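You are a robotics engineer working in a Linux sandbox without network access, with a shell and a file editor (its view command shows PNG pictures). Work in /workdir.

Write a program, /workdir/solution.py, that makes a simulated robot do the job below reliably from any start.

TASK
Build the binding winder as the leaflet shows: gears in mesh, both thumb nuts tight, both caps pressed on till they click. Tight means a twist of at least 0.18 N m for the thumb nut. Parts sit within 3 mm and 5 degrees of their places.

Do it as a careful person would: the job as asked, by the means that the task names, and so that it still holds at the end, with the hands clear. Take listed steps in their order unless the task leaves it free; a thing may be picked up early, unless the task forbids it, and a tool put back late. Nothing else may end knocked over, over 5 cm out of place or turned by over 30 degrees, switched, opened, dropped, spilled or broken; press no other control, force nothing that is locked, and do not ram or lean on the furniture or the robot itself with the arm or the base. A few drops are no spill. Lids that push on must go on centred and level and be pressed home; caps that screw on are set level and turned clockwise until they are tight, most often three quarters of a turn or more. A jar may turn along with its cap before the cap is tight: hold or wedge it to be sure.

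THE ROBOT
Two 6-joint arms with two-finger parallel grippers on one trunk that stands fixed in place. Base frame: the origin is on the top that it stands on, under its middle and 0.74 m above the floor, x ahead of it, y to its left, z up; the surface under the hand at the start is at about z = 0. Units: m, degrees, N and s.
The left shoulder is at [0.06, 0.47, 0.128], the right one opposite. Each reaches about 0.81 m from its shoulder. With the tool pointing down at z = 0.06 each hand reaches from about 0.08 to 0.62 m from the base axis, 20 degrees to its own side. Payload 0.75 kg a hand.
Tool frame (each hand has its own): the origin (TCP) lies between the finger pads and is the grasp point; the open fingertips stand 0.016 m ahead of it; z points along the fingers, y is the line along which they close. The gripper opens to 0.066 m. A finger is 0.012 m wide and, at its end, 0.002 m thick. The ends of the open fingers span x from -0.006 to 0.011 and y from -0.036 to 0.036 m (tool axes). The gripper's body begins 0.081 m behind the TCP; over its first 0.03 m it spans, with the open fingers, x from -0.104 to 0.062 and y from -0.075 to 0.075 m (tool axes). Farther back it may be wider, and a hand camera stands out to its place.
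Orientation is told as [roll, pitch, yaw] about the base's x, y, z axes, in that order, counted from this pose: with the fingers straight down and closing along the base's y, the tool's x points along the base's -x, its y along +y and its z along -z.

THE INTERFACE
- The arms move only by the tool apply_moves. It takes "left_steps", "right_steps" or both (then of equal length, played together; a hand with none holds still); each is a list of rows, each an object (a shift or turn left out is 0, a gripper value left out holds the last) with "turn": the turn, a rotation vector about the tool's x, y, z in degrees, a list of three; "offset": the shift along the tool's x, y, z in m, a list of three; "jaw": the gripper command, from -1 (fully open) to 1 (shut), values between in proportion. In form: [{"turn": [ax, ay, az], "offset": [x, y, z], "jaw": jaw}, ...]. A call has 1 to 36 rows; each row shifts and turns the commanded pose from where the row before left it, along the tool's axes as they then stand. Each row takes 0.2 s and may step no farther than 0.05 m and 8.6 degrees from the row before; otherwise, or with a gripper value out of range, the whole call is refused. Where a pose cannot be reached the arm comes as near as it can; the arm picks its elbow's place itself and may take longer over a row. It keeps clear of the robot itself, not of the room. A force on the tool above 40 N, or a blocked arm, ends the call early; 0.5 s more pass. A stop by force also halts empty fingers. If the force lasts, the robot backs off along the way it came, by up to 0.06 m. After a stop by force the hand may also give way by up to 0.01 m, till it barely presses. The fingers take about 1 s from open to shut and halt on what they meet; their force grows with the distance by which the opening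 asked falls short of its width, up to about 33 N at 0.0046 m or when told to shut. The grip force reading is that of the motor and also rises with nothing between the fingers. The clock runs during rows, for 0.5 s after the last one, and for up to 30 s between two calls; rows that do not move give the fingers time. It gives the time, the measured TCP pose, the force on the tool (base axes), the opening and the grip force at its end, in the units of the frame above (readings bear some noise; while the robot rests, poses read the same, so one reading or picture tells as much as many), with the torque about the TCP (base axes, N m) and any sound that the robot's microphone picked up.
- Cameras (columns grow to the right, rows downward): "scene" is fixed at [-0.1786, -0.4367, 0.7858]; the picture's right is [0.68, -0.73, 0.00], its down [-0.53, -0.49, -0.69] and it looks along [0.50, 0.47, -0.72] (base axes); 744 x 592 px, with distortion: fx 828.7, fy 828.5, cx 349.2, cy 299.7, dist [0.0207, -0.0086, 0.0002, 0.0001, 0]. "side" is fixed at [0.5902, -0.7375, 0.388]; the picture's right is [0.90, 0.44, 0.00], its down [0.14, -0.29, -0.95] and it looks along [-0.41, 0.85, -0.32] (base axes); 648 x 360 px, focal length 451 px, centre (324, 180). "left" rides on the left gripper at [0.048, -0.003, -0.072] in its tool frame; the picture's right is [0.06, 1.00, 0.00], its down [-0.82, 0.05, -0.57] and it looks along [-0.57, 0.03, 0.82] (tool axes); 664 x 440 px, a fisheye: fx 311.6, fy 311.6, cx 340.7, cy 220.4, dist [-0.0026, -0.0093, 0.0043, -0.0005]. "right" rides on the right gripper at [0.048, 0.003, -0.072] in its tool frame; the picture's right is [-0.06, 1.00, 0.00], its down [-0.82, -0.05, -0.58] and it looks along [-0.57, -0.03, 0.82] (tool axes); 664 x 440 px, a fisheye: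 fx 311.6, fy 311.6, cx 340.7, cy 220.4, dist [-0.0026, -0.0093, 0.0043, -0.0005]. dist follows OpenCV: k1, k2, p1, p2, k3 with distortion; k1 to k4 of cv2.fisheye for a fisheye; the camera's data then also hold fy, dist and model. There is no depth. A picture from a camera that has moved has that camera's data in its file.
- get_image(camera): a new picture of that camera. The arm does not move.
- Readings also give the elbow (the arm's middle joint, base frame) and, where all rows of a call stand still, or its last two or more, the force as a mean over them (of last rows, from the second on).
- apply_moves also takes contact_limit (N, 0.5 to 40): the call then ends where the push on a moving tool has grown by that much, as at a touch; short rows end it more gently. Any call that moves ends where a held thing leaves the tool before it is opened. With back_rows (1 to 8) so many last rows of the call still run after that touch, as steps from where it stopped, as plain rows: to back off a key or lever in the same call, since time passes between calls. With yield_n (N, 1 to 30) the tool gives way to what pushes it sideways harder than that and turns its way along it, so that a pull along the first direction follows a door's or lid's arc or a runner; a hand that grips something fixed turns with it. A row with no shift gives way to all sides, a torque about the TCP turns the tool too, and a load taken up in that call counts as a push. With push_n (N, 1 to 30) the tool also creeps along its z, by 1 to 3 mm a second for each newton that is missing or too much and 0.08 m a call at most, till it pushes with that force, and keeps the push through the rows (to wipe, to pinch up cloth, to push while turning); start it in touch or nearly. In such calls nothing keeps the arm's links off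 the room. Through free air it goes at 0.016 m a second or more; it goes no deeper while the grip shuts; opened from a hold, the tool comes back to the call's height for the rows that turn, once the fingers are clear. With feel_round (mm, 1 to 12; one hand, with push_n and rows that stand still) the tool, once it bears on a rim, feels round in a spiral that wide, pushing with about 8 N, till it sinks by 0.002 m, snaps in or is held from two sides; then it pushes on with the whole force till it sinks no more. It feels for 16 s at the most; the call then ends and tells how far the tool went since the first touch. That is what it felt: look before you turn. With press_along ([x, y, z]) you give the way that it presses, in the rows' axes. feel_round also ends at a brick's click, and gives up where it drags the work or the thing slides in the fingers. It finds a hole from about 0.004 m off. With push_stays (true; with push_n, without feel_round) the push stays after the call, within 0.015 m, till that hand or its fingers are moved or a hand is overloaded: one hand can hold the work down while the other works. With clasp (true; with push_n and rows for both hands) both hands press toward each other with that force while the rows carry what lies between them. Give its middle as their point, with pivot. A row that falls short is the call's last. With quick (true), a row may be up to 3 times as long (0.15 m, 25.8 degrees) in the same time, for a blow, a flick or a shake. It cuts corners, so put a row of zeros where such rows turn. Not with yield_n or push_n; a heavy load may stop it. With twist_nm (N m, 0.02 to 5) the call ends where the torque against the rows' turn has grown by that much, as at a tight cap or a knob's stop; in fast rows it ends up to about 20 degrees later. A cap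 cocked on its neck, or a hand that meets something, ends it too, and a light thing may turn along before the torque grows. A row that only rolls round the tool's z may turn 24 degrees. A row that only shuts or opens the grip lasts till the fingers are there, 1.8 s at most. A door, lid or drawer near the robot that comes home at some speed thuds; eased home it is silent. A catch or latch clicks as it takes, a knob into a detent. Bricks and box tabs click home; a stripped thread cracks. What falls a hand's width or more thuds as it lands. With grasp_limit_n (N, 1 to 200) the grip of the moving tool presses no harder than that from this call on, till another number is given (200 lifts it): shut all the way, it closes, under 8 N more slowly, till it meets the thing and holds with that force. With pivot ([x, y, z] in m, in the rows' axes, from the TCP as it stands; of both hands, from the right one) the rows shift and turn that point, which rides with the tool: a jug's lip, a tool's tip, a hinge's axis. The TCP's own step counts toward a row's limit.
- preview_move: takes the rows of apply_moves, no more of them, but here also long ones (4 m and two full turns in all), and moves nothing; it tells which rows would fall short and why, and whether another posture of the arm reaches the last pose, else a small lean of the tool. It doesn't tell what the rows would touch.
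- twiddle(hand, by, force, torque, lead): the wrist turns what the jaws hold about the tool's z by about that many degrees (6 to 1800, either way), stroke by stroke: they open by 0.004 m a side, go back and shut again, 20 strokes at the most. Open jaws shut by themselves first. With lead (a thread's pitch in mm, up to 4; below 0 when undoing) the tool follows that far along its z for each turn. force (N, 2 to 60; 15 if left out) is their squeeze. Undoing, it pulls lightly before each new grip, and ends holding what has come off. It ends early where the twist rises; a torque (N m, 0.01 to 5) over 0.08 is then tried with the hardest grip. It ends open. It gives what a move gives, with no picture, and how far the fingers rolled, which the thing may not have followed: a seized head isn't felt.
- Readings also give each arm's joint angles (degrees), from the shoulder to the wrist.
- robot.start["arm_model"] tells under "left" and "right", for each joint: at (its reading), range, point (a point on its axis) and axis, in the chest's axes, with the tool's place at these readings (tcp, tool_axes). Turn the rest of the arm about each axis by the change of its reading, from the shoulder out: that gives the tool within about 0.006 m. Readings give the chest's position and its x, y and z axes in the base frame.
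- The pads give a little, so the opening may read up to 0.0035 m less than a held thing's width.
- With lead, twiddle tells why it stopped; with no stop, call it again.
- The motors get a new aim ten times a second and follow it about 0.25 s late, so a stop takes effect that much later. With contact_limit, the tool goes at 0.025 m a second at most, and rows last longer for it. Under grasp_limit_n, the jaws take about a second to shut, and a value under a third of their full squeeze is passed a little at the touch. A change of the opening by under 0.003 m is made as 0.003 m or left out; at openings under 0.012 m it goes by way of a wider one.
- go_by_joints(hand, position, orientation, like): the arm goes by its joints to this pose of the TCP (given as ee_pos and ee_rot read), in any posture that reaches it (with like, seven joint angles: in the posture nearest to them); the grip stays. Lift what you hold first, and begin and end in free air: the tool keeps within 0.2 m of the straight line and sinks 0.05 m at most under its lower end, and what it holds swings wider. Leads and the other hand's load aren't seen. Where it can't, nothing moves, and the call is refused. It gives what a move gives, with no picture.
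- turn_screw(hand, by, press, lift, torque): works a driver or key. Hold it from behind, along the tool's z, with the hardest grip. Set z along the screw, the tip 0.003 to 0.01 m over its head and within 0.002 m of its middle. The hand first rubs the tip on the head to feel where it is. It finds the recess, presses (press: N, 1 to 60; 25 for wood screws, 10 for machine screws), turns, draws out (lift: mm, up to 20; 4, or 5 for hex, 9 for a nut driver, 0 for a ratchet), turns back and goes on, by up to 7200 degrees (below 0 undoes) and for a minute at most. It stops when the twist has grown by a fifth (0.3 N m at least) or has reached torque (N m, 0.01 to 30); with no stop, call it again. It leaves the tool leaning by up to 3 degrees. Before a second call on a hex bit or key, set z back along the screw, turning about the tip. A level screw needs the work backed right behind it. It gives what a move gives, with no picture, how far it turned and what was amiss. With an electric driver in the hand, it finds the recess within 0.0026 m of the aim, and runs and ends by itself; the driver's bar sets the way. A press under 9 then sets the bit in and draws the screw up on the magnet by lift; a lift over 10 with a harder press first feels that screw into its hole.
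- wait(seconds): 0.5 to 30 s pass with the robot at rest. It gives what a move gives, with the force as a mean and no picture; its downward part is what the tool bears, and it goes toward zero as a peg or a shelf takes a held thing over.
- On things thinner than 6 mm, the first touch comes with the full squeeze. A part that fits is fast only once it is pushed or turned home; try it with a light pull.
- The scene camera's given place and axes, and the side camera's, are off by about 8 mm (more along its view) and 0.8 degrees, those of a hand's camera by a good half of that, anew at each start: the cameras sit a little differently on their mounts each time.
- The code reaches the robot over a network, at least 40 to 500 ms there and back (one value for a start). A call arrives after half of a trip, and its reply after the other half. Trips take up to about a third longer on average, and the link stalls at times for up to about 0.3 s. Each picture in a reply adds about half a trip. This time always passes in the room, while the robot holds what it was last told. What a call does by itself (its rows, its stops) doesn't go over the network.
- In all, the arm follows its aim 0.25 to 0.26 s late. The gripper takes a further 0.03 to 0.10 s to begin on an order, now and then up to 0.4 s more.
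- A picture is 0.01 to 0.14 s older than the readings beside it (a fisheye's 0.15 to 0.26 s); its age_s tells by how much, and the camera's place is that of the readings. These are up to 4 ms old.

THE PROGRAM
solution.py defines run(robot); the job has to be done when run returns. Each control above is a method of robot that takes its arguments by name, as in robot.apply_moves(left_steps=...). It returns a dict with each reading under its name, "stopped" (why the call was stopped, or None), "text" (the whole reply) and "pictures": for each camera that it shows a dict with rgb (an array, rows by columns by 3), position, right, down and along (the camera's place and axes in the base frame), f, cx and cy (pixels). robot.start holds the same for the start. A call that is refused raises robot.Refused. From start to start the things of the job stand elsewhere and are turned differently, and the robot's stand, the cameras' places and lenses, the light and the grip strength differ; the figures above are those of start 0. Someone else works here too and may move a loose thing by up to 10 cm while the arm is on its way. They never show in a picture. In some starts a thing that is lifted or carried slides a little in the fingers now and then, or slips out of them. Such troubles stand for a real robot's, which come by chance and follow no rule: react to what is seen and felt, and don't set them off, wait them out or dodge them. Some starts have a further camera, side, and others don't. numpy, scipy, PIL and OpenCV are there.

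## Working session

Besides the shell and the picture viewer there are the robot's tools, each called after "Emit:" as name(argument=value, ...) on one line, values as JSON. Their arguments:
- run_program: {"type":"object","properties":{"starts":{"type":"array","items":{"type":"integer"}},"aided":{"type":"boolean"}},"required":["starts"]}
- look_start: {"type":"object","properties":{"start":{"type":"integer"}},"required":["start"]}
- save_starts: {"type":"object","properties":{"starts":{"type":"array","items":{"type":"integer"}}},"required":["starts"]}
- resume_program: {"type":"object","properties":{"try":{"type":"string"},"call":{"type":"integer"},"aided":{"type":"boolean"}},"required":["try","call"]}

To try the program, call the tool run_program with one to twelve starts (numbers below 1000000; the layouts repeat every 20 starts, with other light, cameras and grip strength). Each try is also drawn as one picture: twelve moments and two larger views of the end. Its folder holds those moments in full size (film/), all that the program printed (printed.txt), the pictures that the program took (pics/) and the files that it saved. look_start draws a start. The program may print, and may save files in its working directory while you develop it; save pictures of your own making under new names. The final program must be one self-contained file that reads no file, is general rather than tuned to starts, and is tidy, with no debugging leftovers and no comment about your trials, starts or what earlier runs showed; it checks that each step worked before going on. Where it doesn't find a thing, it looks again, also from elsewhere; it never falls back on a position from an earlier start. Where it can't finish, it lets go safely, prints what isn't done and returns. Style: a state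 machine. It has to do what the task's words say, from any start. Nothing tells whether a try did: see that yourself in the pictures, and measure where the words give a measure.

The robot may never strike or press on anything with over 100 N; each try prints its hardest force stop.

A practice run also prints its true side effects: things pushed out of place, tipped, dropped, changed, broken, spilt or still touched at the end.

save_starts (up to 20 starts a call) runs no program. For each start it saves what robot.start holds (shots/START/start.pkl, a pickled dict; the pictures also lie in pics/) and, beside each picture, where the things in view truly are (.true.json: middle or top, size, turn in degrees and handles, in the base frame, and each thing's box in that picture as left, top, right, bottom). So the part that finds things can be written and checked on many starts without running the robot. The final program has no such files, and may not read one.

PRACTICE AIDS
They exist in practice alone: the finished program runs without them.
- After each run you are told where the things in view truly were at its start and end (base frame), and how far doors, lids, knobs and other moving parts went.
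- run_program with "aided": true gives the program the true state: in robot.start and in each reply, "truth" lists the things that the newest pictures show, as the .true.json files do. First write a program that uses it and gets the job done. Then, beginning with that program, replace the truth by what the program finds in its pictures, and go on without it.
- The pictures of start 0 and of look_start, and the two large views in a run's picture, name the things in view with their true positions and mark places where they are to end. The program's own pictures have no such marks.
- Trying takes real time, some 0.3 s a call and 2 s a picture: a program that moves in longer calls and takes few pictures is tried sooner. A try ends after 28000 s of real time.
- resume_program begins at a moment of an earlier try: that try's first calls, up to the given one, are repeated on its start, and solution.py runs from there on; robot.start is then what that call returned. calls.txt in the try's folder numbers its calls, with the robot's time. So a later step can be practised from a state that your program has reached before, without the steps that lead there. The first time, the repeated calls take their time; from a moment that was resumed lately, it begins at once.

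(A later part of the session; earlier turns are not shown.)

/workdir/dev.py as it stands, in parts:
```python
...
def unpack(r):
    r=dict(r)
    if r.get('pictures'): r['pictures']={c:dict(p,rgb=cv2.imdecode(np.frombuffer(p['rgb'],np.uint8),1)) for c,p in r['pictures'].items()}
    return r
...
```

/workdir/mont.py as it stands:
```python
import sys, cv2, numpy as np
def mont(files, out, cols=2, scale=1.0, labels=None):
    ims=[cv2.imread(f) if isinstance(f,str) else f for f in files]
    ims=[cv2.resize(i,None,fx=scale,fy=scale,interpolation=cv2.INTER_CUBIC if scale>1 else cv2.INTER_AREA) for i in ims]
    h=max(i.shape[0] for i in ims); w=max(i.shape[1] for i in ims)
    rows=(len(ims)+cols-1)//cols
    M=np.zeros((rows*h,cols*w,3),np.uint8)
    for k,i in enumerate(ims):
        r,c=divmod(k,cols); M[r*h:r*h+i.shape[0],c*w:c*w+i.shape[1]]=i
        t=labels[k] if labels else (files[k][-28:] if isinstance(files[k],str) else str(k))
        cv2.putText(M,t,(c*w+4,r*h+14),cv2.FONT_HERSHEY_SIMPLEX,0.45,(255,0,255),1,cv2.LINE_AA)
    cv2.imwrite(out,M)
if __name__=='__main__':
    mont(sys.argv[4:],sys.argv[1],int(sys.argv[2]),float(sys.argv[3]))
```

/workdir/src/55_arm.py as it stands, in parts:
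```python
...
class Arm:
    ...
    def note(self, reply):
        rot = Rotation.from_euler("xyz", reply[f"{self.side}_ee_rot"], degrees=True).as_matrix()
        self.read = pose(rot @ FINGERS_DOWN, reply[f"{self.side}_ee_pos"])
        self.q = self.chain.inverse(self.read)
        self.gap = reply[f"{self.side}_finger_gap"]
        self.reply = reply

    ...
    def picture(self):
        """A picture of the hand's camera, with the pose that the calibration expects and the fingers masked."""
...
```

```bash
cd /workdir && cat src/60_scene.py src/65_kit.py src/67_search.py
```

```text
# ---------------------------------------------------------------- what stands where

class Thing:
    """Something with a known shape. Its pose is kept in the frame of what carries it: a hand, the base or the world."""

    def __init__(self, name, solid):
        self.name, self.solid = name, solid
        self.carrier = self.local = None

    @property
    def pose(self):
        return self.carrier.pose @ self.local if self.carrier else self.local

    def put(self, T, carrier=None):
        self.carrier, self.local = carrier, inv(carrier.pose) @ T if carrier else T

    def edges(self, eye):
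        T = self.pose
        return self.solid.edges(apply(inv(T), eye)).moved(T)


def blobs(mask, least):
    """The outlines of a mask's patches, the largest first."""
    outlines = cv2.findContours(np.uint8(mask), cv2.RETR_EXTERNAL, cv2.CHAIN_APPROX_NONE)[0]
    return [outline[:, 0] for outline in sorted(outlines, key=cv2.contourArea, reverse=True)
            if cv2.contourArea(outline) >= least]


class Scene:
    def __init__(self, parts=()):
        self.board, self.base = Thing("board", BOARD), Thing("base", BASE)
        self.leaflet, self.sticks = Thing("leaflet", LEAFLET), Thing("sticks", STICKS)
        self.things = [self.base, self.sticks, *parts]
        self.random = np.random.default_rng(0)

    def known(self, *but):
        return [thing for thing in self.things if thing.pose is not None and thing not in but]

    def clearance(self, points, *but):
        """How far the nearest of these points stays from the table, the robot's trunk and all that is known."""
        points = points.reshape(-1, 3)
        nearest = min(points[:, 2].min(), norm(points[:, :2]).min() - TRUNK_RADIUS)
        for thing in [self.board, self.leaflet, *self.known(*but)]:
            local = apply(inv(thing.pose), points)
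            near = (norm(local[:, :2]) < thing.solid.reach + nearest) & (local[:, 2] < thing.solid.height + nearest)
            if near.any():
                nearest = min(nearest, thing.solid.distance(local[near]).min())
        return nearest

    def unhidden(self, points, eye, *but):
        seen = np.ones(len(points), bool)
        for thing in self.known(*but):
            back = inv(thing.pose)
            seen &= ~thing.solid.hides(apply(back, points), apply(back, eye))
        return seen

    def outlines(self, eye):
        edges = Edges.join([self.base.edges(eye), self.board.edges(eye)])
        return edges[self.unhidden(edges.points, eye)]

    def board_marks(self, eye):
        grid = GRID.moved(self.board.pose)
        edges = Edges.join([self.board.edges(eye), grid[norm(grid.points - eye) < 1.5 * eye[2] + 0.06]])
        return edges[self.unhidden(edges.points, eye)]

    def in_sight(self, thing):
        """A source of the thing's edges, in its own frame, that nothing else hides."""
        T = thing.pose

        def source(eye):
            edges = thing.solid.edges(eye)
            return edges[self.unhidden(apply(T, edges.points), apply(T, eye), thing)]
        return source

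    def spot_base(self, view):
        """The base's pose as this view alone would have it, found by its colour and size."""
        red, green, blue = np.moveaxis(view.rgb, 2, 0)
        for outline in blobs(view.free & (green > 1.2 * red + 4) & (green > 0.9 * blue), 2000)[:3]:
            middle, sides, angle = cv2.minAreaRect(np.float32(view.on_level(outline, 25 * MM)[:, :2]))
            if not (0.22 < max(sides) < 0.36 and 0.07 < min(sides) < 0.14):
                continue
            yaw = angle * DEG + np.pi / 2 * (sides[0] > sides[1])
            fits = [Fit([(view, view.pose, BASE.edges)], upright((*middle, BOARD.height), yaw + flip),
                        stiffness(5, 30), (20, 10, 5, 2)) for flip in (0, np.pi)]
            fit = max(fits, key=lambda fit: fit.share)
            if fit.share > 0.55 and fit.count > 120:
                return fit.pose
        return None

    def spot_board(self, view):
        """Takes the world's frame from a first view of the base and of the board under it."""
        spotted = self.spot_base(view)
        if spotted is None:
            return False
        self.base.put(upright((*spotted[:2, 3], BOARD.height), yaw_of(spotted)))
        view.pose = self.base.pose @ inv(spotted) @ view.pose
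        around = upright((*spotted[:2, 3], 0), wrap(yaw_of(spotted), np.pi))
        offsets = lattice(span(110, 4), span(230, 4), (0,)) * MM
        guesses = around @ shift(offsets[np.argsort(norm(offsets))])
        rims = BOARD.edges(apply(inv(around), view.pose[:3, 3]))
        for index in np.argsort(-view.match(rims, inv(view.pose) @ guesses, 2.5))[:12:2]:
            self.board.put(guesses[index])
            fit = Fit([(view, view.pose, self.board.edges)], np.eye(4), stiffness((1, 1, 3), 10), (12, 6, 3))
            fit = Fit([(view, view.pose, self.board_marks)], fit.pose, stiffness(1, 10), (3, 2))
            if self.convincing(fit):
                found = fit.pose @ self.board.pose
                self.board.put(upright((*found[:2, 3], 0), yaw_of(found)))
                return True
        self.base.local = self.board.local = None
        return False

    def orient(self, arm, view):
        """Corrects the view's pose by the board, and lets the arm learn from it."""
        if self.board.pose is None and not self.spot_board(view):
            return False
        carry = adjoint(arm.tool)
        doubt = carry @ arm.calibration.doubt(arm.q) @ carry.T
        for guess, reaches, covariance in self.guesses(view, doubt):
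            prior = np.linalg.inv(covariance)
            start = Fit([(view, np.eye(4), self.outlines)], guess, prior, reaches).pose if reaches else guess
            fit = Fit([(view, np.eye(4), self.board_marks)], start, prior, (4, 2), centre=guess)
            if self.convincing(fit):
                view.pose, view.oriented = inv(fit.pose), True
                tool = view.pose @ inv(arm.mount)
                carry = adjoint(inv(tool))
                seen = fit.information - prior + stiffness(10, 100)
                arm.calibration.learn(arm.q, tool, 2 * carry @ np.linalg.inv(seen) @ carry.T)
                arm.calibration.pin(arm.q, tool)
                grey = np.median(view.sample(view.rgb, view.pixels(fit.edges.points)), 0)
                arm.cast = view.cast = grey / grey[1]
                return True
        return False

    def guesses(self, view, doubt):
        """Poses of the world in the camera's frame to start from, how far to search, and how unsure they are."""
        expected = inv(view.pose)
        draws = expected @ nudge(self.random.multivariate_normal(np.zeros(6), doubt, 400))
        blur = np.std(view.project(apply(draws, view.on_level(view.centre, BOARD.height))), 0).max()
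        if blur < 3:
            yield expected, (), doubt
        if blur < 12:
            yield expected, (12, 6), doubt
        spotted = self.spot_base(view)
        if spotted is not None:
            flip = spin(UP, np.pi * (spotted[:3, 0] @ self.base.pose[:3, 0] < 0))
            yield expected @ spotted @ flip @ inv(self.base.pose), (8, 4), np.linalg.inv(stiffness(3, 20))
        edges = self.outlines(view.pose[:3, 3])
        edges = edges[view.within(view.free, view.pixels(edges.points))]
        if len(edges) > 20:
            draws[0] = expected
            for index in np.argsort(-view.match(edges, draws, 4))[:3]:
                yield draws[index], (16, 8, 4), 2 * doubt

    def convincing(self, fit):
        """Whether the grid's lines were found in both directions."""
        lines = fit.edges.kind == Edges.LINE
        lengthwise = np.abs(fit.edges.along @ self.board.pose[:3, 1]) > 0.7
        return all(fit.hits[chosen].sum() > 0.25 * chosen.sum() + 8 for chosen in (lines & lengthwise, lines & ~lengthwise))

    def track_base(self, view):
        """Keeps the base's place up to date, for it slides when it is pushed."""
        base = self.base.pose

        def source(eye):
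            eye = apply(base, eye)
            groups = [(thing, thing.edges(eye)) for thing in self.things if self.base in (thing, thing.carrier)]
            return Edges.join([edges[self.unhidden(edges.points, eye, thing)] for thing, edges in groups]).moved(inv(base))
        prior = stiffness((0.01, 0.01, 0.4), (0.8, 0.8, 0.01))
        fits = [Fit([(view, view.pose, source)], base, prior / slack, reaches) for slack, reaches in ((1, (4, 2)), (9, (14, 7, 3, 2)))]
        fit = fits[int(fits[1].share > fits[0].share + 0.05)]
        if fit.share > 0.55 and fit.count > 40:
            self.base.put(upright((*fit.pose[:2, 3], BOARD.height), yaw_of(fit.pose)))
        return fit


# ---------------------------------------------------------------- the parts and where they belong

class Part(Thing):
    """A piece of the kit; its dimensions are given in mm.

    paint, mark: its colour, and the circle that it is spotted by (y, z, radius, radius of the paint)
    seat: its place along and above the base
    width, tips: how wide it is where the fingers take it, and how high their tips then are
    gates: the heights above the seat at which it has to slip over something
    mate: the gear that it meshes with or sits on"""
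    trial_yaws = (0,)
    lookalikes, telltale = (), None
    grasp_yaws = np.arange(0, 360, 15)
    leans = seat_leans = (0, 15, -15, 25, -25, 35, -35)
    pinch = FINGERTIP
    twist, sway = 3 * DEG, 0.4
    raised = (0,)

    def __init__(self, name, solid, paint, mark, seat, width, tips, gates, mate=None):
        super().__init__(name, solid)
        self.paint, self.mark, self.mark_radii = paint, np.array([0, *mark[:2]]) * MM, np.array(mark[2:]) * MM
        self.seat = np.array([0, *seat]) * MM
        self.width, self.tips, self.gates = width * MM, tips * MM, np.array(gates) * MM
        self.mate = mate
        self.done = False

    def yaws(self, base):
        """The yaws, counted from the base's, at which it fits."""
        return np.arange(0, 360, 15) * DEG

    def seats(self, base):
        return base.pose @ upright(self.seat, self.yaws(base))

    def nearest_seat(self, base):
        seats = self.seats(base)
        return seats[np.argmin(np.abs(yaw_of(inv(seats) @ self.pose)))]

    def grasps(self, leans):
        """Poses of the tool in the part's frame, and how far each leans."""
        yaw, lean = lattice(self.grasp_yaws, leans).T * DEG
        height = self.tips + 5.5 * MM * np.abs(np.sin(lean))
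        return upright(height[:, None] * UP, yaw) @ spin(Y, lean) @ pose(FINGERS_DOWN) @ shift(-self.pinch), lean

    def opening(self):
        return min(self.width + 14 * MM, WIDE_OPEN)

    def headroom(self):
        """How far above the grasp the open fingers are clear of it."""
        return max(self.solid.height - self.tips + 12 * MM, 45 * MM)

    def offsets(self, gate):
        """Where to aim, try after try, when it catches at a gate."""
        return [np.eye(4)] * 2 + [upright(apply(spin(UP, 2.4 * k), X * (0.7 + 0.12 * k) * MM)) for k in range(8)]

    def corners(self):
        """Points round its foot."""
        return np.vstack([prism.points[::3] + UP * prism.z0 for prism in self.solid.prisms if not prism.hole])


class Gear(Part):
    twist, sway = 0.6 * DEG, 2

    def __init__(self, *args, **kw):
        super().__init__(*args, **kw)
        self.pitch = self.solid.prisms[0].pitch
        self.trial_yaws = self.pitch * np.array([0, 1, -1]) / 3
        if isinstance(self.solid.prisms[2], Block):
            self.lookalikes, self.telltale = np.arange(0, 89 * DEG, self.pitch), Solid(*self.solid.prisms[2:4])

    def yaws(self, base):
        if self.mate is None:
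            return np.arange(4) * np.pi / 2
        ahead = wrap(yaw_of(inv(base.pose) @ self.mate.pose) - np.pi / 2, self.mate.pitch) / self.mate.pitch
        return -np.pi / 2 + self.pitch * (np.arange(round(2 * np.pi / self.pitch)) + 0.5 - ahead)

    def offsets(self, gate):
        return spin(UP, self.pitch * np.array([0, 0, 1, -1, 2, -2, 3, -3, 4]) / 8) if gate else super().offsets(gate)


class Plate(Part):
    trial_yaws = np.arange(0, 360, 3) * DEG
    lookalikes, telltale = (0, np.pi), Solid(PLATE.prisms[3])
    grasp_yaws = (90, 270)
    leans = seat_leans = (0, 10, -10, 20, -20)
    twist, sway = 0.2 * DEG, 2
    raised = (12 * MM, 0)

    def yaws(self, base):
        return np.zeros(1)


class Nut(Part):
    seat_leans = (0,)
    pinch = FINGERTIP - 2 * MM * X


class Reel(Part):
    trial_yaws = np.arange(-45, 45, 10) * DEG
    twist, sway = 0.8 * DEG, 2

    def yaws(self, base):
        return yaw_of(inv(base.pose) @ self.mate.pose) + np.arange(4) * np.pi / 2


class Crank(Reel):
    trial_yaws = np.arange(0, 360, 8) * DEG
    grasp_yaws = np.r_[span(45, 15), 180 + span(45, 15)]

    def yaws(self, base):
        yaws = super().yaws(base)
        return yaws[[np.argmin(np.sin(yaws))]]


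class Cap(Part):
    pass


def kit():
    """The parts in the leaflet's order."""
    large = Gear("large gear", LARGE_GEAR, "red", (0, 10, 35.5, 26), (-51.5, 18), 19.6, 13.5, (22.2,))
    middle = Gear("middle gear", MIDDLE_GEAR, "white", (0, 10, 23.5, 16), (9, 18), 20, 13, (28.2, 10), large)
    small = Gear("small gear", SMALL_GEAR, "yellow", (0, 10, 17.5, 12), (51.5, 18), 19.6, 13.5, (22.2, 10), middle)
    return [large, middle, small,
            Plate("bridge plate", PLATE, "white", (51.5, 8.2, 10.8, 15), (0, 40.1), 40, 0.5, (18, 9.3, 6.1)),
            *(Nut("thumb nut", NUT, "yellow", (0, 15.5, 12.9, 8), (y, 48.3), 25.9, 4, (9.8,)) for y in STUDS),
            Reel("reel", REEL, "white", (0, 23.7, 28, 18), (51.5, 49.3), 56.1, 15, (24,), small),
            Crank("crank", CRANK, "black", (0, 13.4, 12.8, 9.5), (-51.5, 49.5), 25.7, 3.5, (13.8,), large),
            Cap("crank cap", CRANK_CAP, "black", (0, 12.8, 9.3, 5), (-51.5, 63.3), 18.6, 3.5, (6.9,), large),
            Cap("reel cap", REEL_CAP, "green", (0, 12.9, 13.8, 8), (51.5, 73.3), 27.7, 3.5, (6.9,), small)]


# ---------------------------------------------------------------- finding the parts

class Finder:
    """Spots a part by a painted circle seen from above, then lays its whole shape on the picture."""
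    CELL = 2 * MM

    def __init__(self, scene):
        self.scene = scene

    def hints(self, part, view):
        """Scores and pixels of the likeliest places of the part's mark."""
        across, along = np.arange(-0.27, 0.2, self.CELL), span(0.5, self.CELL)
        cells = np.stack(np.broadcast_arrays(across[:, None], along, part.mark[2] + part.raised[0] + 9 * MM), -1)
        places = apply(self.scene.board.pose, cells)
        pixels = view.pixels(places)
        sight = view.pose[:3, 3] - places
        seen = np.float32(view.within(view.free, pixels) & (unit(sight)[..., 2] > 0.5) & (norm(sight) < 0.45))

        def round_about(values, radius):
            steps = span(radius + 2 * self.CELL, self.CELL)
            ring = ramp(np.abs(np.hypot(steps[:, None], steps) - radius), self.CELL, 0)
            return cv2.filter2D(values * seen, -1, np.float32(ring / ring.sum()))
        rim, inside = part.mark_radii
        score = round_about(view.sample(view.edginess(), pixels), rim) * round_about(view.sample(view.paint(part.paint), pixels), inside)
        score *= 1 - 0.8 * round_about(view.sample(view.edginess(), pixels), rim + 7 * MM)
        peaks = (score == cv2.dilate(score, np.ones((11, 11), np.uint8))) & (score > 0.08)
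        peaks[peaks] = self.scene.unhidden(places[peaks] + UP * 4 * MM, view.pose[:3, 3], part)
        return sorted(zip(score[peaks], map(tuple, pixels[peaks])), reverse=True)[:4]

    def supports(self, part, place):
        """The planes that a part near this place may rest on: the board, the table, or both at the board's rim."""
        board, half = self.scene.board.pose, BOARD.prisms[0].half
        local = apply(inv(board), place)[:2]
        side = np.argmax(np.abs(local) - half)
        beyond, out = abs(local[side]) - half[side], np.eye(3)[side] * np.sign(local[side])
        planes = [board @ shift(UP * (BOARD.height + rise)) for rise in part.raised if beyond < 20 * MM]
        if beyond > part.mark_radii[0] - 12 * MM:
            planes.append(board)
        if -20 * MM - part.solid.reach + part.mark_radii[0] < beyond < part.solid.reach + 12 * MM:
            rim = board @ shift(out * half[side] + UP * BOARD.height)
            planes += list(rim @ spin(np.cross(UP, out), np.array([10, 15, 20, 26, 32]) * DEG))
        return planes

    def best_guess(self, part, view, starts, reach):
        """The best of these poses, each shifted about on its support and turned about the part's mark."""
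        offsets = lattice(span(reach, 1.5 * MM), span(reach, 1.5 * MM), (0,))
        offsets = shift(offsets[np.argsort(norm(offsets))])
        blur = np.clip(round(0.6 * MM * view.focal[0] / norm((view.pose - starts[0])[:3, 3])), 1, 2)
        best, most = None, -np.inf
        for start in starts:
            edges = part.solid.edges(apply(inv(start), view.pose[:3, 3]))
            scores = view.match(edges, inv(view.pose) @ start @ offsets, blur)
            if scores.max() > most:
                best, most = start @ offsets[np.argmax(scores)], scores.max()
        return best

    def fit(self, part, view, guess):
        def source(eye):
            edges = part.solid.edges(eye)
            return edges[self.scene.unhidden(apply(guess, edges.points), apply(guess, eye), part)]
        prior = stiffness((0.2, 0.2, 4), (4, 4, 0.4)) if tilt_of(guess) < 3 * DEG else stiffness(3, (4, 4, 1.5))
        fit = Fit([(view, view.pose, source)], guess, prior, (6, 3, 2))
        pixels = view.pixels(apply(fit.pose, part.mark + circle(part.mark_radii[1])))
        fit.paint = np.mean(view.sample(view.paint(part.paint), pixels[view.within(view.free, pixels)]).tolist() or 0)
        fit.shown = fit.count / len(part.solid.edges(apply(inv(fit.pose), view.pose[:3, 3])))
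        return fit

    def examine(self, part, view, pixel):
        """Fits the part with its mark at this pixel."""
        fits = []
        for plane in self.supports(part, view.on_level(pixel, part.mark[2] + 9 * MM)):
            camera = inv(plane) @ view.pose
            ray = camera[:3, :3] @ view.rays(pixel)
            mark = camera[:3, 3] + ray * (part.mark[2] - camera[2, 3]) / ray[2]
            starts = plane @ upright(mark, np.array(part.trial_yaws)) @ shift(-part.mark)
            fits.append(self.fit(part, view, self.best_guess(part, view, starts, 3 * MM)))
        return max(fits, key=lambda fit: fit.share - 0.03 * (tilt_of(fit.pose) > 3 * DEG))

    def find(self, part, views):
        """Looks for a part in these views, and notes its pose if it is there."""
        hints = sorted(((score, pixel, number) for number, view in enumerate(views) for score, pixel in self.hints(part, view)),
                       reverse=True)
        fits = []
        for score, pixel, number in hints[:12]:
            fit = self.examine(part, views[number], np.array(pixel))
            fit.hint = score
            self.log.append(fit)
            if fit.share > 0.6 and fit.paint > 0.5 and fit.shown > 0.6:
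                fits.append(fit)
            if len(fits) == 3:
                break
        if fits:
            part.put(max(fits, key=lambda fit: fit.share * fit.paint * fit.shown ** 0.3).pose)
        return bool(fits)
```

```bash
cd /workdir && cat src/70_plan.py src/80_skills.py; echo ------; cat dv/rec.py dv/seed.py dv/x3.py
```

```text
# ---------------------------------------------------------------- planning

class Move(typing.NamedTuple):
    """An arm, its tool's pose in the part's frame, and where the part is to go."""
    arm: Arm
    grasp: np.ndarray
    goal: np.ndarray
    to_seat: bool


class Planner:
    SLACK = 7 * MM
    HOVER = 45 * MM

    def __init__(self, scene, arms):
        self.scene, self.arms = scene, arms
        self.shunned = []

    def effort(self, arm, tools):
        """Grows as the arm comes to be stretched or twisted; endless where it cannot work or lift."""
        q = arm.calibration.joints(tools) / DEG
        cost = (np.maximum(55 - q[..., 2], 0) / 15) ** 2 + (q[..., 3] / 50) ** 2 + (q[..., 5] / 130) ** 2
        able = (arm.room(tools) > 2 * DEG) & (arm.room(shift(UP * self.HOVER) @ tools) > 0)
        for other, tool in self.shunned:
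            if other is arm:
                offset = nudge_of(inv(tool) @ tools)
                able &= (norm(offset[..., :3]) > 25 * DEG) | (norm(offset[..., 3:]) > 20 * MM)
        return np.where(able, cost, np.inf)

    def crowding(self, part, place, grasp):
        """Grows as the open hand comes near other things when it takes or leaves the part at this place."""
        hand = apply(place @ grasp, hand_points(part.opening(self.SLACK)))
        free = [self.scene.clearance(hand + place[:3, 2] * up * MM, part) for up in (3, 12, 25, 45)]
        if min(free) < 4.2 * MM:
            return np.inf
        return (max(12 * MM - min(free[1:]), 0) / (4 * MM)) ** 2

    def leg(self, part, start, goals, to_seat):
        """The easiest way to take the part from one place to one of the goals with a single grasp."""
        grasps, leans = part.grasps(part.seat_leans if to_seat else part.leans)
        best, least = None, np.inf
        for arm in self.arms:
            costs = ((leans / (15 * DEG)) ** 2 + self.effort(arm, start @ grasps))[:, None]
            costs = costs + (1 + to_seat) * self.effort(arm, goals @ grasps[:, None])
            for index in np.argsort(costs.min(1)):
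                if costs[index].min() >= least:
                    break
                taking = self.crowding(part, start, grasps[index])
                for choice in np.argsort(costs[index]):
                    cost = costs[index, choice] + taking
                    if cost < least:
                        cost += self.crowding(part, goals[choice], grasps[index])
                    if cost < least:
                        best, least = Move(arm, grasps[index], goals[choice], to_seat), cost
        return best, least

    @staticmethod
    def nearest_grasp(part, grasp, arm):
        """The grasp, turned about the part's axis to suit the hand if the part is round."""
        return grasp

    def spots(self, part):
        """Free places on the board, those that both hands reach best first."""
        places = apply(self.scene.board.pose, lattice(span(120, 15), span(330, 30), (12,)) * MM)
        far = np.max([norm((places - arm.chain.points[1])[:, :2]) for arm in self.arms], 0)
        ring = apply(spin(UP, np.arange(12) * np.pi / 6), X * (part.solid.reach + 12 * MM)) + UP * 11 * MM
        for place in places[np.argsort(far)]:
            if self.scene.clearance(np.vstack([ring, ring * (0.5, 0.5, 1), UP * 11 * MM]) + place, part) > 10 * MM:
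                yield place

    def route(self, part):
        """The next move: straight to the seat where that is easy, else to a spot where it can be taken anew."""
        seats = part.seats(self.scene.base)
        best, least = self.leg(part, part.pose, seats, True)
        if least < 9:
            return best
        for place in itertools.islice(self.spots(part), 0, 18, 3):
            first, cost = self.leg(part, part.pose, upright(place, np.arange(12) * np.pi / 6), False)
            if first and cost + 5 < least:
                cost += 5 + self.leg(part, first.goal, seats, True)[1]
                if cost < least:
                    best, least = first, cost
        if best is None:
            raise Trouble(f"found no way to bring the {part.name} to its place")
        return best

    def way(self, arm, goal, gap):
        """Tool poses up, across and down to a goal, as low as is safe for the hand and its load."""
        start, load = arm.tool, arm.load
        points = hand_points(gap)
        if load:
            points = np.vstack([points, apply(load.in_hand, load.corners())])
        lowest = min(start[2, 3], goal[2, 3])
        for margin in (15 * MM, 6 * MM):
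            for level in np.arange(lowest, 0.26, 12 * MM):
                a, b = (shift(UP * max(level - T[2, 3], 0)) @ T for T in (start, goal))
                across = arm.sweep(a, b)
                dense = np.linspace(apply(np.array([a, *across[:-1]]), points), apply(across, points), 3)
                if arm.room(across).min() > -2 * DEG and self.scene.clearance(dense, load) > margin:
                    rise = [arm.line(start, a, 15 * MM)] * bool(level > start[2, 3])
                    fall = [arm.line(b, goal, 15 * MM)] * bool(level > goal[2, 3])
                    return np.concatenate([*rise, across, *fall])
        raise Trouble(f"found no free way for the {arm.side} hand")


# ---------------------------------------------------------------- skills

def hand_at(x, y, z, yaw=0, lean=0):
    return upright((x, y, z), yaw * DEG) @ spin(Y, lean * DEG) @ pose(FINGERS_DOWN)


def say(*words):
    pass


class Worker:
    """Looks at, takes, carries and fits the parts with two arms, one at a time."""
    PARKING = {"left": hand_at(0.39, 0.36, 0.19, -15), "right": hand_at(0.39, -0.34, 0.19, 15)}

    def __init__(self, robot):
        self.robot = robot
        self.parts = kit()
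        self.scene = Scene(self.parts)
        self.arms = [Arm(robot, side) for side in self.PARKING]
        self.planner = Planner(self.scene, self.arms)

    def look(self, arm):
        view = arm.picture()
        if self.scene.orient(arm, view):
            self.scene.track_base(view)
        return view

    def park(self, arm):
        goal = self.PARKING[arm.side]
        if norm((arm.tool - goal)[:3, 3]) > 40 * MM:
            arm.go(self.planner.way(arm, goal, arm.gap))

    def travel(self, arm, goal, gap=None):
        for other in self.arms:
            if other is not arm:
                self.park(other)
        poses = self.planner.way(arm, goal, max(gap or 0, arm.gap))
        if not arm.allowed(poses):
            raise Trouble(f"the {arm.side} arm would meet the robot on that way")
        arm.go(poses, gap=gap)

    def take(self, move, part):
        arm, opening = move.arm, part.opening(Planner.SLACK)
        above = shift(UP * max(part.solid.height - part.tips + 12 * MM, Planner.HOVER))
        self.travel(arm, part.pose @ above @ move.grasp, opening)
        if not self.scene.refit(part, self.look(arm), 9 * MM):
            raise Trouble(f"the {part.name} is not where it was")
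        grasp = self.planner.nearest_grasp(part, move.grasp, arm)
        arm.go(np.vstack([arm.line(arm.tool, part.pose @ above @ grasp, 5 * MM),
                          arm.line(part.pose @ above @ grasp, part.pose @ grasp, 10 * MM)]))
        if not self.scene.refit(part, self.look(arm), 3 * MM):
            raise Trouble(f"the {part.name} is not where it was")
        arm.settle(part.pose @ self.planner.nearest_grasp(part, grasp, arm), sideways=0.8 * MM, upward=MM, twist=1.5 * DEG)
        part.in_hand = inv(arm.tool) @ part.pose
        arm.grip(0)
        part.holder, arm.load = arm, part
        say("grip", arm.gap / MM)
        arm.move(shift(UP * 12 * MM) @ arm.tool, pace=5 * MM)
        self.check_load(arm)

    def check_load(self, arm):
        """Sees how the part lies in the fingers now."""
        part = arm.load
        if abs(arm.gap - part.width + MM) > 3.5 * MM:
            raise Trouble(f"the {part.name} is not in the {arm.side} hand")
        view = self.look(arm)
        fit = Fit([(view, arm.mount, part.solid.edges)], part.in_hand, stiffness(part.sway, 2), (10, 5, 2))
        say("held %.2f" % fit.share, nudge_of(inv(part.in_hand) @ fit.pose) / spreads(1, 1), view.oriented)
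        part.in_hand = fit.pose

    def carry(self, arm, goal):
        self.travel(arm, goal @ inv(arm.load.in_hand))

    def let_go(self, arm):
        part = arm.load
        part.resting, part.holder, arm.load = part.pose, None, None
        arm.grip(part.opening(Planner.SLACK))

    def withdraw(self, arm, part):
        rise = max(part.solid.height - part.tips + 12 * MM, Planner.HOVER)
        clear = shift(UP * rise) @ arm.tool
        arm.move(clear if arm.room(clear) > -2 * DEG else between(arm.tool, clear, 0.7), pace=10 * MM)

    def put_down(self, arm, place):
        part = arm.load
        self.carry(arm, shift(UP * 15 * MM) @ place)
        self.check_load(arm)
        arm.move(shift(-UP * MM) @ place @ inv(part.in_hand), pace=3 * MM, free=False)
        self.let_go(arm)
        part.resting = upright((*part.pose[:2, 3], place[2, 3]), yaw_of(part.pose))
        self.withdraw(arm, part)

    def height(self, part):
        return apply(inv(self.scene.base.pose), part.pose[:3, 3])[2] - part.seat[2]

    def seat_error(self, part):
        return nudge_of(inv(part.nearest_seat(self.scene.base, part.pose)) @ part.pose) / spreads(1, 1)

    def hold_at(self, part, height, offset=np.eye(4)):
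        """The tool's pose that has the part so high above its seat."""
        return shift(UP * height) @ part.nearest_seat(self.scene.base, part.pose) @ offset @ inv(part.in_hand)

    def slip_over(self, arm, gate, offset):
        """Aims from just above a pin and lowers the part onto it."""
        part = arm.load
        arm.move(self.hold_at(part, gate + 4 * MM), pace=4 * MM)
        self.check_load(arm)
        foot = part.in_hand[:3, 3]
        start = shift(-2.5 * MM * arm.sinking_way(foot)) @ self.hold_at(part, gate, offset)
        arm.settle(start, foot, twist=part.twist)
        say("aimed", self.seat_error(part))
        arm.sink(foot, self.height(part) - gate + 3 * MM, free=False)

    def insert(self, arm, seat):
        part = arm.load
        self.carry(arm, shift(UP * (part.gates[0] + 14 * MM)) @ seat)
        self.check_load(arm)
        for number, gate in enumerate(part.gates):
            for attempt, offset in enumerate(part.offsets(number)):
                if number == 0:
                    self.slip_over(arm, gate, offset)
                else:
                    if attempt:
                        arm.move(self.hold_at(part, gate + 2 * MM, offset), pace=2 * MM, free=False)
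                    arm.move(self.hold_at(part, gate - 3 * MM, offset), pace=3 * MM, free=False)
                if self.height(part) > gate - 1.3 * MM:
                    say("deeper", self.seat_error(part))
                    arm.sink(part.in_hand[:3, 3], 5 * MM, free=False)
                say("gate", gate / MM, attempt, self.seat_error(part), arm.reply[arm.side + "_wrist_force"])
                if self.height(part) < gate - 1.3 * MM:
                    break
            else:
                raise Trouble(f"the {part.name} does not go down")
------

# ======== dev harness
import pickle, time, traceback
np.set_printoptions(precision=2, suppress=True, linewidth=200)
def six(T): x=nudge_of(T); return np.r_[x[:3]/DEG,x[3:]/MM]
def pack(r):
    r=dict(r)
    if r.get('pictures'): r['pictures']={c:dict(p,rgb=cv2.imencode('.png',p['rgb'])[1].tobytes()) for c,p in r['pictures'].items()}
    return r
class Rec:
    def __init__(s,robot):
        s._r=robot;s.start=robot.start;s.Refused=robot.Refused;s.log=[('start',{},pack(robot.start))];s.truth={};s.notes=[];s.t={}
        s.see(robot.start)
    def see(s,r):
        for t in r.get('truth') or []: s.truth[(t['name'],round(t['centre'][1],1) if t['name']=='thumb nut' and 0 else 0)]=t
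        if r.get('truth'): s.last_truth=r['truth']
    def __getattr__(s,name):
        f=getattr(s._r,name)
        def g(**kw):
            t=time.time();r=f(**kw);a=s.t.setdefault(name,[0,0.]);a[0]+=1;a[1]+=time.time()-t
            s.log.append((name,kw,pack(r)));s.see(r);return r
        return g
    def save(s):
        pickle.dump(dict(log=s.log,notes=s.notes),open('log.pkl','wb'))
        print('calls',{k:(a,round(b)) for k,(a,b) in s.t.items()},'cpu %.0f'%time.process_time())
LINES=[]
def say(*w): LINES.append('%d '%(len(RR.log)-1)+' '.join(('%.1f'%x if isinstance(x,float) else str(np.round(x,1)) if isinstance(x,np.ndarray) else str(x)) for x in w))
def all_truth(R):
    T={}
    for n,kw,r in R.log:
        for t in r.get('truth') or []:
            T[t['name'],tuple(np.round(t['centre'][:2],2)) if t['name']=='thumb nut' else 0]=t
    return list(T.values())
def seed(S,parts,T):
    g=lambda n:[t for t in T if t['name']==n]
    b=g('winder base')[0];fix=S.base.pose@inv(upright((*b['centre'][:2],.012),(b['yaw']+90)*DEG))
    say('fix',six(fix))
    if abs(yaw_of(fix))>1: S.base.resting=S.base.pose@spin(UP,np.pi);fix=S.base.pose@inv(upright((*b['centre'][:2],.012),(b['yaw']+90)*DEG))
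    t=g('bridge plate')[0];S.sticks.resting=fix@upright((*t['centre'][:2],.024),(t['yaw']+90)*DEG)
    t=g('winder leaflet')[0];S.leaflet.resting=fix@upright((t['centre'][0]-.097,t['centre'][1],0),(t['yaw']+90)*DEG)@spin(Y,-LEAFLET_SLOPE)
    for p in parts:
        ts=sorted(g({'reel':'binding reel'}.get(p.name,p.name)),key=lambda t:t['centre'][1])
        t=ts[-1 if p.seat[1]>0 else 0];c=np.array(t['centre']);yaw=(t['yaw']+90*(p.name=='bridge plate'))*DEG
        ax=Y*-1 if c[0]<.25 else Y if c[0]>.48 else -X
        R=turn(ax*t['tilt']*DEG)@turn(UP*yaw)
        p.resting=fix@pose(R,c-R@np.array([.02*(p.name=='crank'),0,t['size'][2]/2]))
        if not t['tilt']:p.resting[2,3]=t['foot_top_z'][0]
def survey(W):
    L,Rr=W.arms;S=W.scene
    for a in W.arms:a.find_mount(W.robot.start['pictures'][a.side])
    Rr.move(W.PARKING['right'],pace=.03)
    for a,views in((L,((.28,.08,.19,0,0),(.42,.2,.16,10,10),(.40,.40,.16,-30,15),(.22,.36,.15,0,35),(.2,.16,.17,-20,25))),(Rr,((.28,-.05,.19,0,0),(.42,-.1,.16,-10,10),(.42,-.27,.16,30,15),(.22,-.24,.15,0,30),(.21,-.04,.16,20,25)))):
        for p in views:
            a.go(a.sweep(a.tool,hand_at(*p)));v=W.look(a)
            if not v.oriented:say('not oriented',a.side,p)
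        a.go(a.sweep(a.tool,W.PARKING[a.side]))
    st=np.mean([a.calibration.x[6:12] for a in W.arms],0);ch=inv(upright((st[3],st[4],0),st[2]))
    for a in W.arms:a.calibration.rebase(ch);a.calibration.solve();say('flange',a.calibration.x[12:]/spreads(1,1))
    for t in(S.board,S.base):t.resting=ch@t.resting
def run(robot):
    global RR
    RR=R=Rec(robot)
    try: exp(R)
    except Exception: say(traceback.format_exc())
    open('lines.txt','w').write('\n'.join(LINES));R.save()
def extra(r): return {k:v for k,v in r.items() if not k.startswith(('left','right','chest','clock','pictures','text','truth','hardest','stops')) and v is not None}
def exp(R):
    W=Worker(R);survey(W);S=W.scene;seed(S,W.parts,all_truth(R))
    for p in W.parts:
        say('=====',p.name);a=None
        try:
            while True:
                m=W.planner.route(p);a=m.arm;say(a.side,m.to_seat,'lean',np.degrees(np.arccos(-m.grasp[2,2])),'yaw',yaw_of(p.pose@m.grasp@pose(FINGERS_DOWN))/DEG,yaw_of(m.goal@m.grasp@pose(FINGERS_DOWN))/DEG)
                W.take(m,p)
                if m.to_seat:break
                W.put_down(a,m.goal)
            W.insert(a,m.goal);F=lambda k='_wrist_force':a.reply[a.side+k]
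            if isinstance(p,Nut):
                a.move(W.hold_at(p,.004),pace=2*MM,free=False);say('on thread',W.seat_error(p),F());T=p.pose;tot=0
                for k in range(12):
                    q0=a.q[5];st=a.roll(1,15*DEG,twist_nm=.22);tot+=abs(a.q[5]-q0)/DEG;say('stroke',tot,st and st[:90],np.array(F('_torque'))*100,F(),(a.tool[:3,3]-T[:3,3])/MM,a.gap/MM,extra({**a.reply,'stopped':None}))
                    if st:break
                    a.grip(.036);a.roll(-1,23*DEG);a.sink(FINGERTIP,min(.001,max(0.0001,a.tool[2,3]-.0155-.004-.0603)));a.grip(0)
                    if k%3==0:W.check_load(a);say('h',W.seat_error(p))
                if p.seat[1]<0:
                    for k in range(7):
                        q0=a.q[5];a.play([{'turn':[0,0,1.5]}]*2+[{}]*3);say('more',(a.q[5]-q0)/DEG,np.array(F('_torque'))*100,extra(a.reply))
                    a.forget_aim()
                W.check_load(a);say('h',W.seat_error(p));W.let_go(a)
            elif isinstance(p,Cap):
                for h in(3,1,-1,-3,-5):
                    a.move(W.hold_at(p,h*MM),pace=2*MM,free=False);say('down',h,W.seat_error(p),F(),extra(a.reply))
                    if extra(a.reply):break
                W.check_load(a);say('h',W.seat_error(p));W.let_go(a)
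            else:
                a.move(W.hold_at(p,-.002),pace=3*MM,free=False);say('seated',W.seat_error(p),F(),extra(a.reply));W.let_go(a)
            W.withdraw(a,p);p.resting=upright(apply(S.base.pose,p.seat),yaw_of(p.pose));S.refit(p,W.look(a),.002);say('end',W.seat_error(p))
        except Trouble as e:
            say('TROUBLE',e)
            if a:
                if a.load:W.let_go(a)
                W.withdraw(a,p)
    for a in W.arms:W.park(a);say('sag',a.sag/DEG)
```

```bash
cd /workdir && cat t.py; echo -----; cat dev.py; echo ----; cat dv/plan_test.py; cat ln.sh
```

```text
from dev import *
import json
def survey_views(run):
    G,W,V,D=replay(run,23)
    parts=kit();S=Scene(parts);arms={}
    class Rb: start=unpack(D['log'][0][2])
    ch=W.scene.board.pose;views=[]
    S.board.put(W.scene.board.pose);S.base.put(W.scene.base.pose)
    fix=W.scene.base.pose
    return G,W,V,D
for run in('009','010_start4'):
    D=load(run);parts=kit();S=Scene(parts)
    class Rb:
        start=unpack(D['log'][0][2])
        def get_image(s,camera): return s.r
    rb=Rb();A={s:Arm(rb,s) for s in('left','right')};views=[]
    for s,a in A.items():a.find_mount(rb.start['pictures'][s])
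    for n,kw,r in D['log'][:24]:
        if n=='get_image':
            rb.r=unpack(r);a=A[kw['camera']];a.note(rb.r);v=a.picture()
            if S.orient(a,v):S.track_base(v)
            views.append(v)
    F=Finder(S)
    for i in(3,0,6,1,2,7,4,5,8,9):
        p=parts[i];F.log=[];t=time.time();F.find(p,views);print(p.name,'%.1fs'%(time.time()-t),None if p.pose is None else six(inv(S.base.pose)@p.pose))
        print('    ',' | '.join('%.0f,%.0f h%.2f s%.2f p%.1f v%.1f'%(*apply(inv(S.base.pose),f.pose[:3,3])[:2]*1000,f.hint,f.share,f.paint,f.shown) for f in F.log[:6]))
-----
import glob,pickle,sys,time,json
for _f in sorted(glob.glob('/workdir/src/*.py')): exec(compile(open(_f).read(),_f,'exec'))
from mont import mont
np.set_printoptions(precision=2,suppress=True,linewidth=200)
def rpy2R(r): return Rotation.from_euler('xyz',r,degrees=True).as_matrix()@FINGERS_DOWN
def six(T): x=nudge_of(T); return np.r_[x[:3]/DEG,x[3:]/MM]
def draw(view,edges_cam,im=None,k=1,col=(255,0,255),crop=None):
    if im is None: im=cv2.resize(view.rgb[...,::-1].astype(np.uint8),None,fx=k,fy=k,interpolation=cv2.INTER_CUBIC)
    px,n=view.trace(edges_cam)
    for p,q in zip(px,n):
        if not view.within(view.clear,p): continue
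        t=q[::-1]*(1,-1)*0.5
        a=((p+.5-t)*k-.5)*16;b=((p+.5+t)*k-.5)*16
        cv2.line(im,tuple(a.astype(int)),tuple(b.astype(int)),col if view.within(view.free,p) else (120,120,120),1,cv2.LINE_AA,4)
    return im
def plot(series,w=600,h=330,title=''):
    im=np.full((h,w,3),255,np.uint8);A=np.vstack([np.c_[x,y] for x,y in series]);lo=A.min(0);hi=A.max(0)+1e-9
    for (x,y),c in zip(series,[(200,0,0),(0,0,220),(0,150,0),(0,0,0),(200,0,200),(0,160,200)]*9):
        P=np.int32(np.c_[40+(np.array(x)-lo[0])/(hi[0]-lo[0])*(w-50),h-20-(np.array(y)-lo[1])/(hi[1]-lo[1])*(h-40)])
        cv2.polylines(im,[P],False,c,1,cv2.LINE_AA);[cv2.circle(im,tuple(map(int,p)),2,c,-1) for p in P]
    for t,p in((f'{hi[1]:.2f}',(0,28)),(f'{lo[1]:.2f}',(0,h-20)),(f'{lo[0]:.2f}',(40,h-4)),(f'{hi[0]:.2f}',(w-60,h-4)),(title,(200,12))):cv2.putText(im,t,p,0,.42,(0,0,0),1,cv2.LINE_AA)
    return im
def load(run):
    f=glob.glob(f'/workdir/runs/{run}*/log.pkl') if not str(run).startswith('/') else [run]
    D=pickle.load(open(f[0],'rb'))
    return D
def unpack(r):
    r=dict(r)
    if r.get('pictures'): r['pictures']={c:dict(p,rgb=cv2.imdecode(np.frombuffer(p['rgb'],np.uint8),1)) for c,p in r['pictures'].items()}
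    return r
def readpose(r,side): return pose(rpy2R(r[side+'_ee_rot']),r[side+'_ee_pos'])
def joint_log(D,side):
    st=D['log'][0][2];ch=Chain(st['arm_model'][side],frame(st['chest axes'],st['chest position']));C=readpose(st,side);out=[]
    for i,(n,kw,r) in enumerate(D['log']):
        if n=='apply_moves' and side+'_steps' in kw:
            for row in kw[side+'_steps']: C=C@pose(turn(np.array(row.get('turn',[0,0,0]))*DEG),row.get('offset',[0,0,0]))
            out.append((i,len(kw[side+'_steps']),ch.inverse(C)/DEG,ch.inverse(readpose(r,side))/DEG,r))
    return out
class Halt(BaseException): pass
def replay(run,upto):
    """re-executes that run's own solution.py on its logged replies, up to (and including) call `upto`; gives its globals and Worker"""
    import gc,os
    folder=glob.glob(f'/workdir/runs/{run}*')[0];D=pickle.load(open(folder+'/log.pkl','rb'));G={'__name__':'old'}
    exec(compile(open(folder+'/solution.py').read(),'old','exec'),G);G['pack']=lambda r:r
    class Rb:
        class Refused(Exception):pass
        start=unpack(D['log'][0][2]);i=0
        def __getattr__(s,n):
            def f(**kw):
                s.i+=1
                if s.i>upto or s.i>=len(D['log']): raise Halt
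                assert D['log'][s.i][0]==n,(s.i,n,D['log'][s.i][0]);return unpack(D['log'][s.i][2])
            return f
    views={};pic=G['Arm'].picture;rb=Rb()
    def picture(a): v=pic(a);views[rb.i]=v;return v
    G['Arm'].picture=picture;G['RR']=R=G['Rec'](rb);init=G['Worker'].__init__
    def keep(w,r): G['W']=w;init(w,r)
    G['Worker'].__init__=keep
    try:G['exp'](R)
    except Halt:pass
    return G,G['W'],views,D
def crop(G,W,v,things,k=3,c=None,w=220,h=147):
    im=None
    for t,col in things: im=draw(v,t.edges(v.pose[:3,3]).moved(inv(v.pose)),im,k,col)
    p=v.pixels(c).astype(int);x=np.clip(p[0]-w//2,0,664-w);y=np.clip(p[1]-h//2,0,440-h);return im[y*k:(y+h)*k,x*k:(x+w)*k]
----
from dev import *
import json
D=load('006');st=unpack(D['log'][0][2])
class Rb: start=st
A=[Arm(Rb,s) for s in('left','right')]
def truths(k):
    T={}
    for c in('left','right','side','scene'):
        try:
            for t in json.load(open(f'shots/{k}/pics/000_{c}.true.json'))['things']:T[t['name'],tuple(t['centre'])]=t
        except FileNotFoundError: pass
    return list(T.values())
def seed(S,parts,T):
    g=lambda n:[t for t in T if t['name']==n]
    for th,n,z in((S.board,'grey project board',0),(S.base,'winder base',.012),(S.sticks,'bridge plate',.024)):
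        t=g(n)[0];th.resting=upright((*t['centre'][:2],z),(t['yaw']+90)*DEG)
    t=g('winder leaflet')[0];S.leaflet.resting=upright((t['centre'][0]-.097,t['centre'][1],0),(t['yaw']+90)*DEG)@spin(Y,-LEAFLET_SLOPE)
    for p in parts:
        ts=sorted(g({'reel':'binding reel'}.get(p.name,p.name)),key=lambda t:t['centre'][1])
        if not ts: print('missing',p.name);continue
        t=ts[-1 if p.seat[1]>0 else 0];c=np.array(t['centre']);yaw=(t['yaw']+90*(p.name=='bridge plate'))*DEG
        ax=Y*-1 if c[0]<.25 else Y if c[0]>.48 else -X
        R=turn(ax*t['tilt']*DEG)@turn(UP*yaw)
        p.resting=pose(R,c-R@np.array([.02*(p.name=='crank'),0,t['size'][2]/2]))
if __name__=='__main__':
  for k in range(20):
    parts=kit();S=Scene(parts);seed(S,parts,truths(k));P=Planner(S,A);out=[];t0=time.time()
    for p in parts:
        if p.pose is None: p.resting=p.seats(S.base)[0];continue
        for n in range(3):
            try:m=P.route(p)
            except Trouble as e: out.append('FAIL '+p.name);p.resting=p.seats(S.base)[0];break
            lean=np.degrees(np.arccos(-m.grasp[2,2]));out.append(f"{m.arm.side[0]}{lean:.0f}"+('' if m.to_seat else '>(%.0f,%.0f)'%tuple(m.goal[:2,3]*1000)));p.resting=m.goal
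            if m.to_seat:break
    print(k,' '.join(out),'%.0fs'%(time.time()-t0))
#!/bin/bash
sed -e 's/  */ /g; s/\[ /[/g; s/\. / /g; s/ \]/]/g; s/\.\]/]/g; s/-0 /0 /g; s/ True$//; s/ {}//' /workdir/runs/$1*/lines.txt | cut -c1-${2:-260}
```

```bash
cd /workdir && python3 - <<'E'
import re
s=open('t.py').read()
s=s.replace("""        if n=='get_image':
            rb.r=unpack(r);a=A[kw['camera']];a.note(rb.r);v=a.picture()""","""        if n=='apply_moves':
            for a in A.values():a.note(r)
        if n=='get_image':
            rb.r=unpack(r);a=A[kw['camera']];v=a.picture()""")
open('t.py','w').write(s)
E
time python3 t.py
```

```text
bridge plate 4.4s [ -0.03  -0.07 179.95 140.09  -0.77  12.2 ]
     140,-0 h0.85 s0.67 p1.0 v0.9 | 140,-0 h0.83 s0.82 p1.0 v0.9 | 140,-1 h0.81 s0.90 p1.0 v0.8
large gear 0.4s [   0.05   -0.04   -5.59  -27.55 -274.36   -0.15]
     -28,-274 h0.60 s0.83 p1.0 v1.0 | -28,-274 h0.51 s0.89 p1.0 v1.0 | -27,-274 h0.49 s0.87 p1.0 v1.0
reel 0.8s [  0.     0.    23.66  41.53 264.09   0.25]
     41,264 h0.56 s0.88 p1.0 v1.0 | 42,264 h0.45 s0.90 p1.0 v1.0 | 130,-112 h0.39 s0.32 p1.0 v1.0 | 130,-15 h0.39 s0.40 p1.0 v1.0 | 91,-485 h0.39 s0.52 p1.0 v1.0 | 136,115 h0.39 s0.38 p1.0 v1.0
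middle gear 0.8s [  -0.46  -17.28    5.6  -130.24  278.86   -5.85]
     -131,278 h0.55 s0.81 p1.0 v1.0 | -130,279 h0.47 s0.91 p1.0 v1.0 | 168,122 h0.39 s0.44 p0.9 v0.6 | 76,-435 h0.37 s0.36 p1.0 v1.0 | 83,-418 h0.36 s0.43 p1.0 v1.0 | 166,-162 h0.35 s0.33 p0.9 v0.9
small gear 0.9s [ -0.01  -0.05   7.11 -94.63 368.68   0.02]
     -95,369 h0.58 s0.72 p0.9 v1.0 | -91,357 h0.41 s0.57 p0.9 v1.0 | 92,135 h0.27 s0.41 p0.9 v0.5 | 98,-195 h0.23 s0.35 p0.6 v1.0 | 101,-197 h0.20 s0.33 p0.4 v1.0 | 94,131 h0.19 s0.44 p0.3 v1.0
crank 3.0s [  -0.01    0.01 -146.36   90.7  -349.56    0.04]
     91,-350 h0.66 s0.92 p1.0 v1.0 | 90,-349 h0.55 s0.93 p1.0 v1.0 | 173,-198 h0.51 s0.46 p0.7 v0.5 | 247,57 h0.51 s0.53 p1.0 v0.9 | 184,-181 h0.51 s0.47 p1.0 v1.0 | 90,-342 h0.51 s0.62 p1.0 v1.0
thumb nut 0.3s [   0.02   -0.01   -0.1    99.45 -195.42    0.03]
     99,-195 h0.63 s0.91 p0.9 v1.0 | 82,120 h0.51 s0.41 p1.0 v0.8 | 92,133 h0.44 s0.83 p0.7 v1.0 | 94,-192 h0.43 s0.48 p0.5 v1.0 | -91,347 h0.41 s0.44 p0.8 v0.9 | -102,364 h0.39 s0.74 p1.0 v0.7
thumb nut 0.4s [   0.02   -0.01   -0.1    99.46 -195.39    0.04]
     99,-195 h0.63 s0.86 p0.9 v0.7 | 82,120 h0.51 s0.41 p1.0 v0.8 | 92,133 h0.44 s0.83 p0.7 v1.0 | 93,-191 h0.43 s0.46 p0.5 v1.0 | -91,347 h0.41 s0.44 p0.8 v0.9 | -102,364 h0.39 s0.74 p1.0 v0.7
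crank cap 0.4s [  -0.     -0.     -0.1   191.78 -186.42    0.04]
     176,-182 h0.64 s0.53 p1.0 v1.0 | 249,58 h0.62 s0.54 p1.0 v1.0 | 179,-182 h0.62 s0.62 p1.0 v1.0 | 191,-186 h0.60 s0.94 p1.0 v1.0 | 192,-186 h0.57 s0.97 p1.0 v1.0
reel cap 0.4s [  0.02   0.01  -0.09 162.52 213.84  -0.03]
     163,214 h0.60 s0.96 p1.0 v1.0 | 162,214 h0.60 s0.94 p1.0 v1.0 | 148,218 h0.50 s0.61 p1.0 v0.8
bridge plate 5.6s [  0.05  -0.    -0.04 139.84  -0.46  12.25]
     140,-0 h0.84 s0.76 p1.0 v0.9 | 140,0 h0.81 s0.84 p1.0 v0.9 | 140,-0 h0.80 s0.87 p1.0 v0.6 | 140,-0 h0.80 s0.99 p1.0 v0.8
large gear 1.2s [   0.07  -14.92   -4.25 -123.33 -114.75   -3.09]
     -123,-115 h0.65 s0.89 p1.0 v1.0 | 37,-878 h0.28 s0.51 p1.0 v1.0 | -17,-709 h0.27 s0.52 p1.0 v1.0 | -124,-114 h0.26 s0.88 p1.0 v0.8 | -69,-481 h0.20 s0.61 p0.6 v1.0
reel 0.9s [  0.    -0.01 -30.91 115.25 295.11  -0.04]
     115,295 h0.56 s0.97 p1.0 v1.0 | 131,-16 h0.47 s0.37 p1.0 v0.9 | 131,112 h0.45 s0.34 p1.0 v0.9 | 152,144 h0.45 s0.31 p1.0 v0.8 | -98,340 h0.44 s0.42 p0.8 v1.0 | 136,116 h0.42 s0.39 p1.0 v0.9
middle gear 0.8s [  0.01  -0.     9.66 -98.99 358.     0.02]
     -99,358 h0.61 s0.89 p1.0 v1.0 | -99,358 h0.53 s0.95 p1.0 v1.0 | 85,-435 h0.41 s0.46 p1.0 v1.0 | 72,-432 h0.40 s0.44 p1.0 v1.0 | 173,159 h0.40 s0.38 p1.0 v0.9 | 223,93 h0.38 s0.40 p1.0 v0.9
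small gear 0.8s [-34.84   6.17   9.18 -17.38 373.26   6.14]
     -13,387 h0.56 s0.91 p1.0 v0.7 | 77,1 h0.50 s0.28 p0.7 v1.0 | 76,4 h0.48 s0.41 p0.9 v1.0 | -17,373 h0.46 s0.84 p1.0 v1.0 | -17,351 h0.45 s0.85 p1.0 v0.8
crank 1.9s [  -0.      0.01   -6.02   48.75 -338.12    0.11]
     49,-338 h0.60 s0.92 p1.0 v1.0 | 49,-338 h0.59 s0.99 p1.0 v1.0 | 36,-336 h0.59 s0.60 p1.0 v0.9
thumb nut 0.3s [-0.01 -0.01 -0.04 75.92  5.16  0.02]
     68,181 h0.70 s0.87 p0.9 v1.0 | 76,5 h0.65 s0.99 p1.0 v1.0 | 76,5 h0.64 s0.94 p1.0 v1.0
thumb nut 0.3s [-0.01 -0.   -0.04 75.89  5.23 -0.01]
     68,181 h0.70 s0.87 p0.9 v1.0 | 76,5 h0.65 s1.00 p1.0 v0.7 | 76,5 h0.64 s0.94 p1.0 v0.7
crank cap 0.3s [   0.      0.01   -0.04  137.13 -165.28    0.02]
     137,-165 h0.65 s0.91 p1.0 v1.0 | 137,-165 h0.64 s0.96 p1.0 v1.0 | 125,-172 h0.64 s0.51 p1.0 v1.0 | 112,-77 h0.62 s0.62 p1.0 v0.9
reel cap 0.5s [ -0.01   0.01  -0.04 151.26 182.93   0.16]
     151,183 h0.54 s0.93 p1.0 v1.0 | 151,183 h0.52 s1.00 p1.0 v0.7 | 247,-177 h0.32 s0.45 p0.5 v1.0 | 146,167 h0.29 s0.80 p1.0 v0.4 | 247,-159 h0.28 s0.44 p0.5 v1.0 | 247,-57 h0.28 s0.47 p0.4 v1.0
real	0m27.593s
user	0m27.629s
sys	0m0.546s
```

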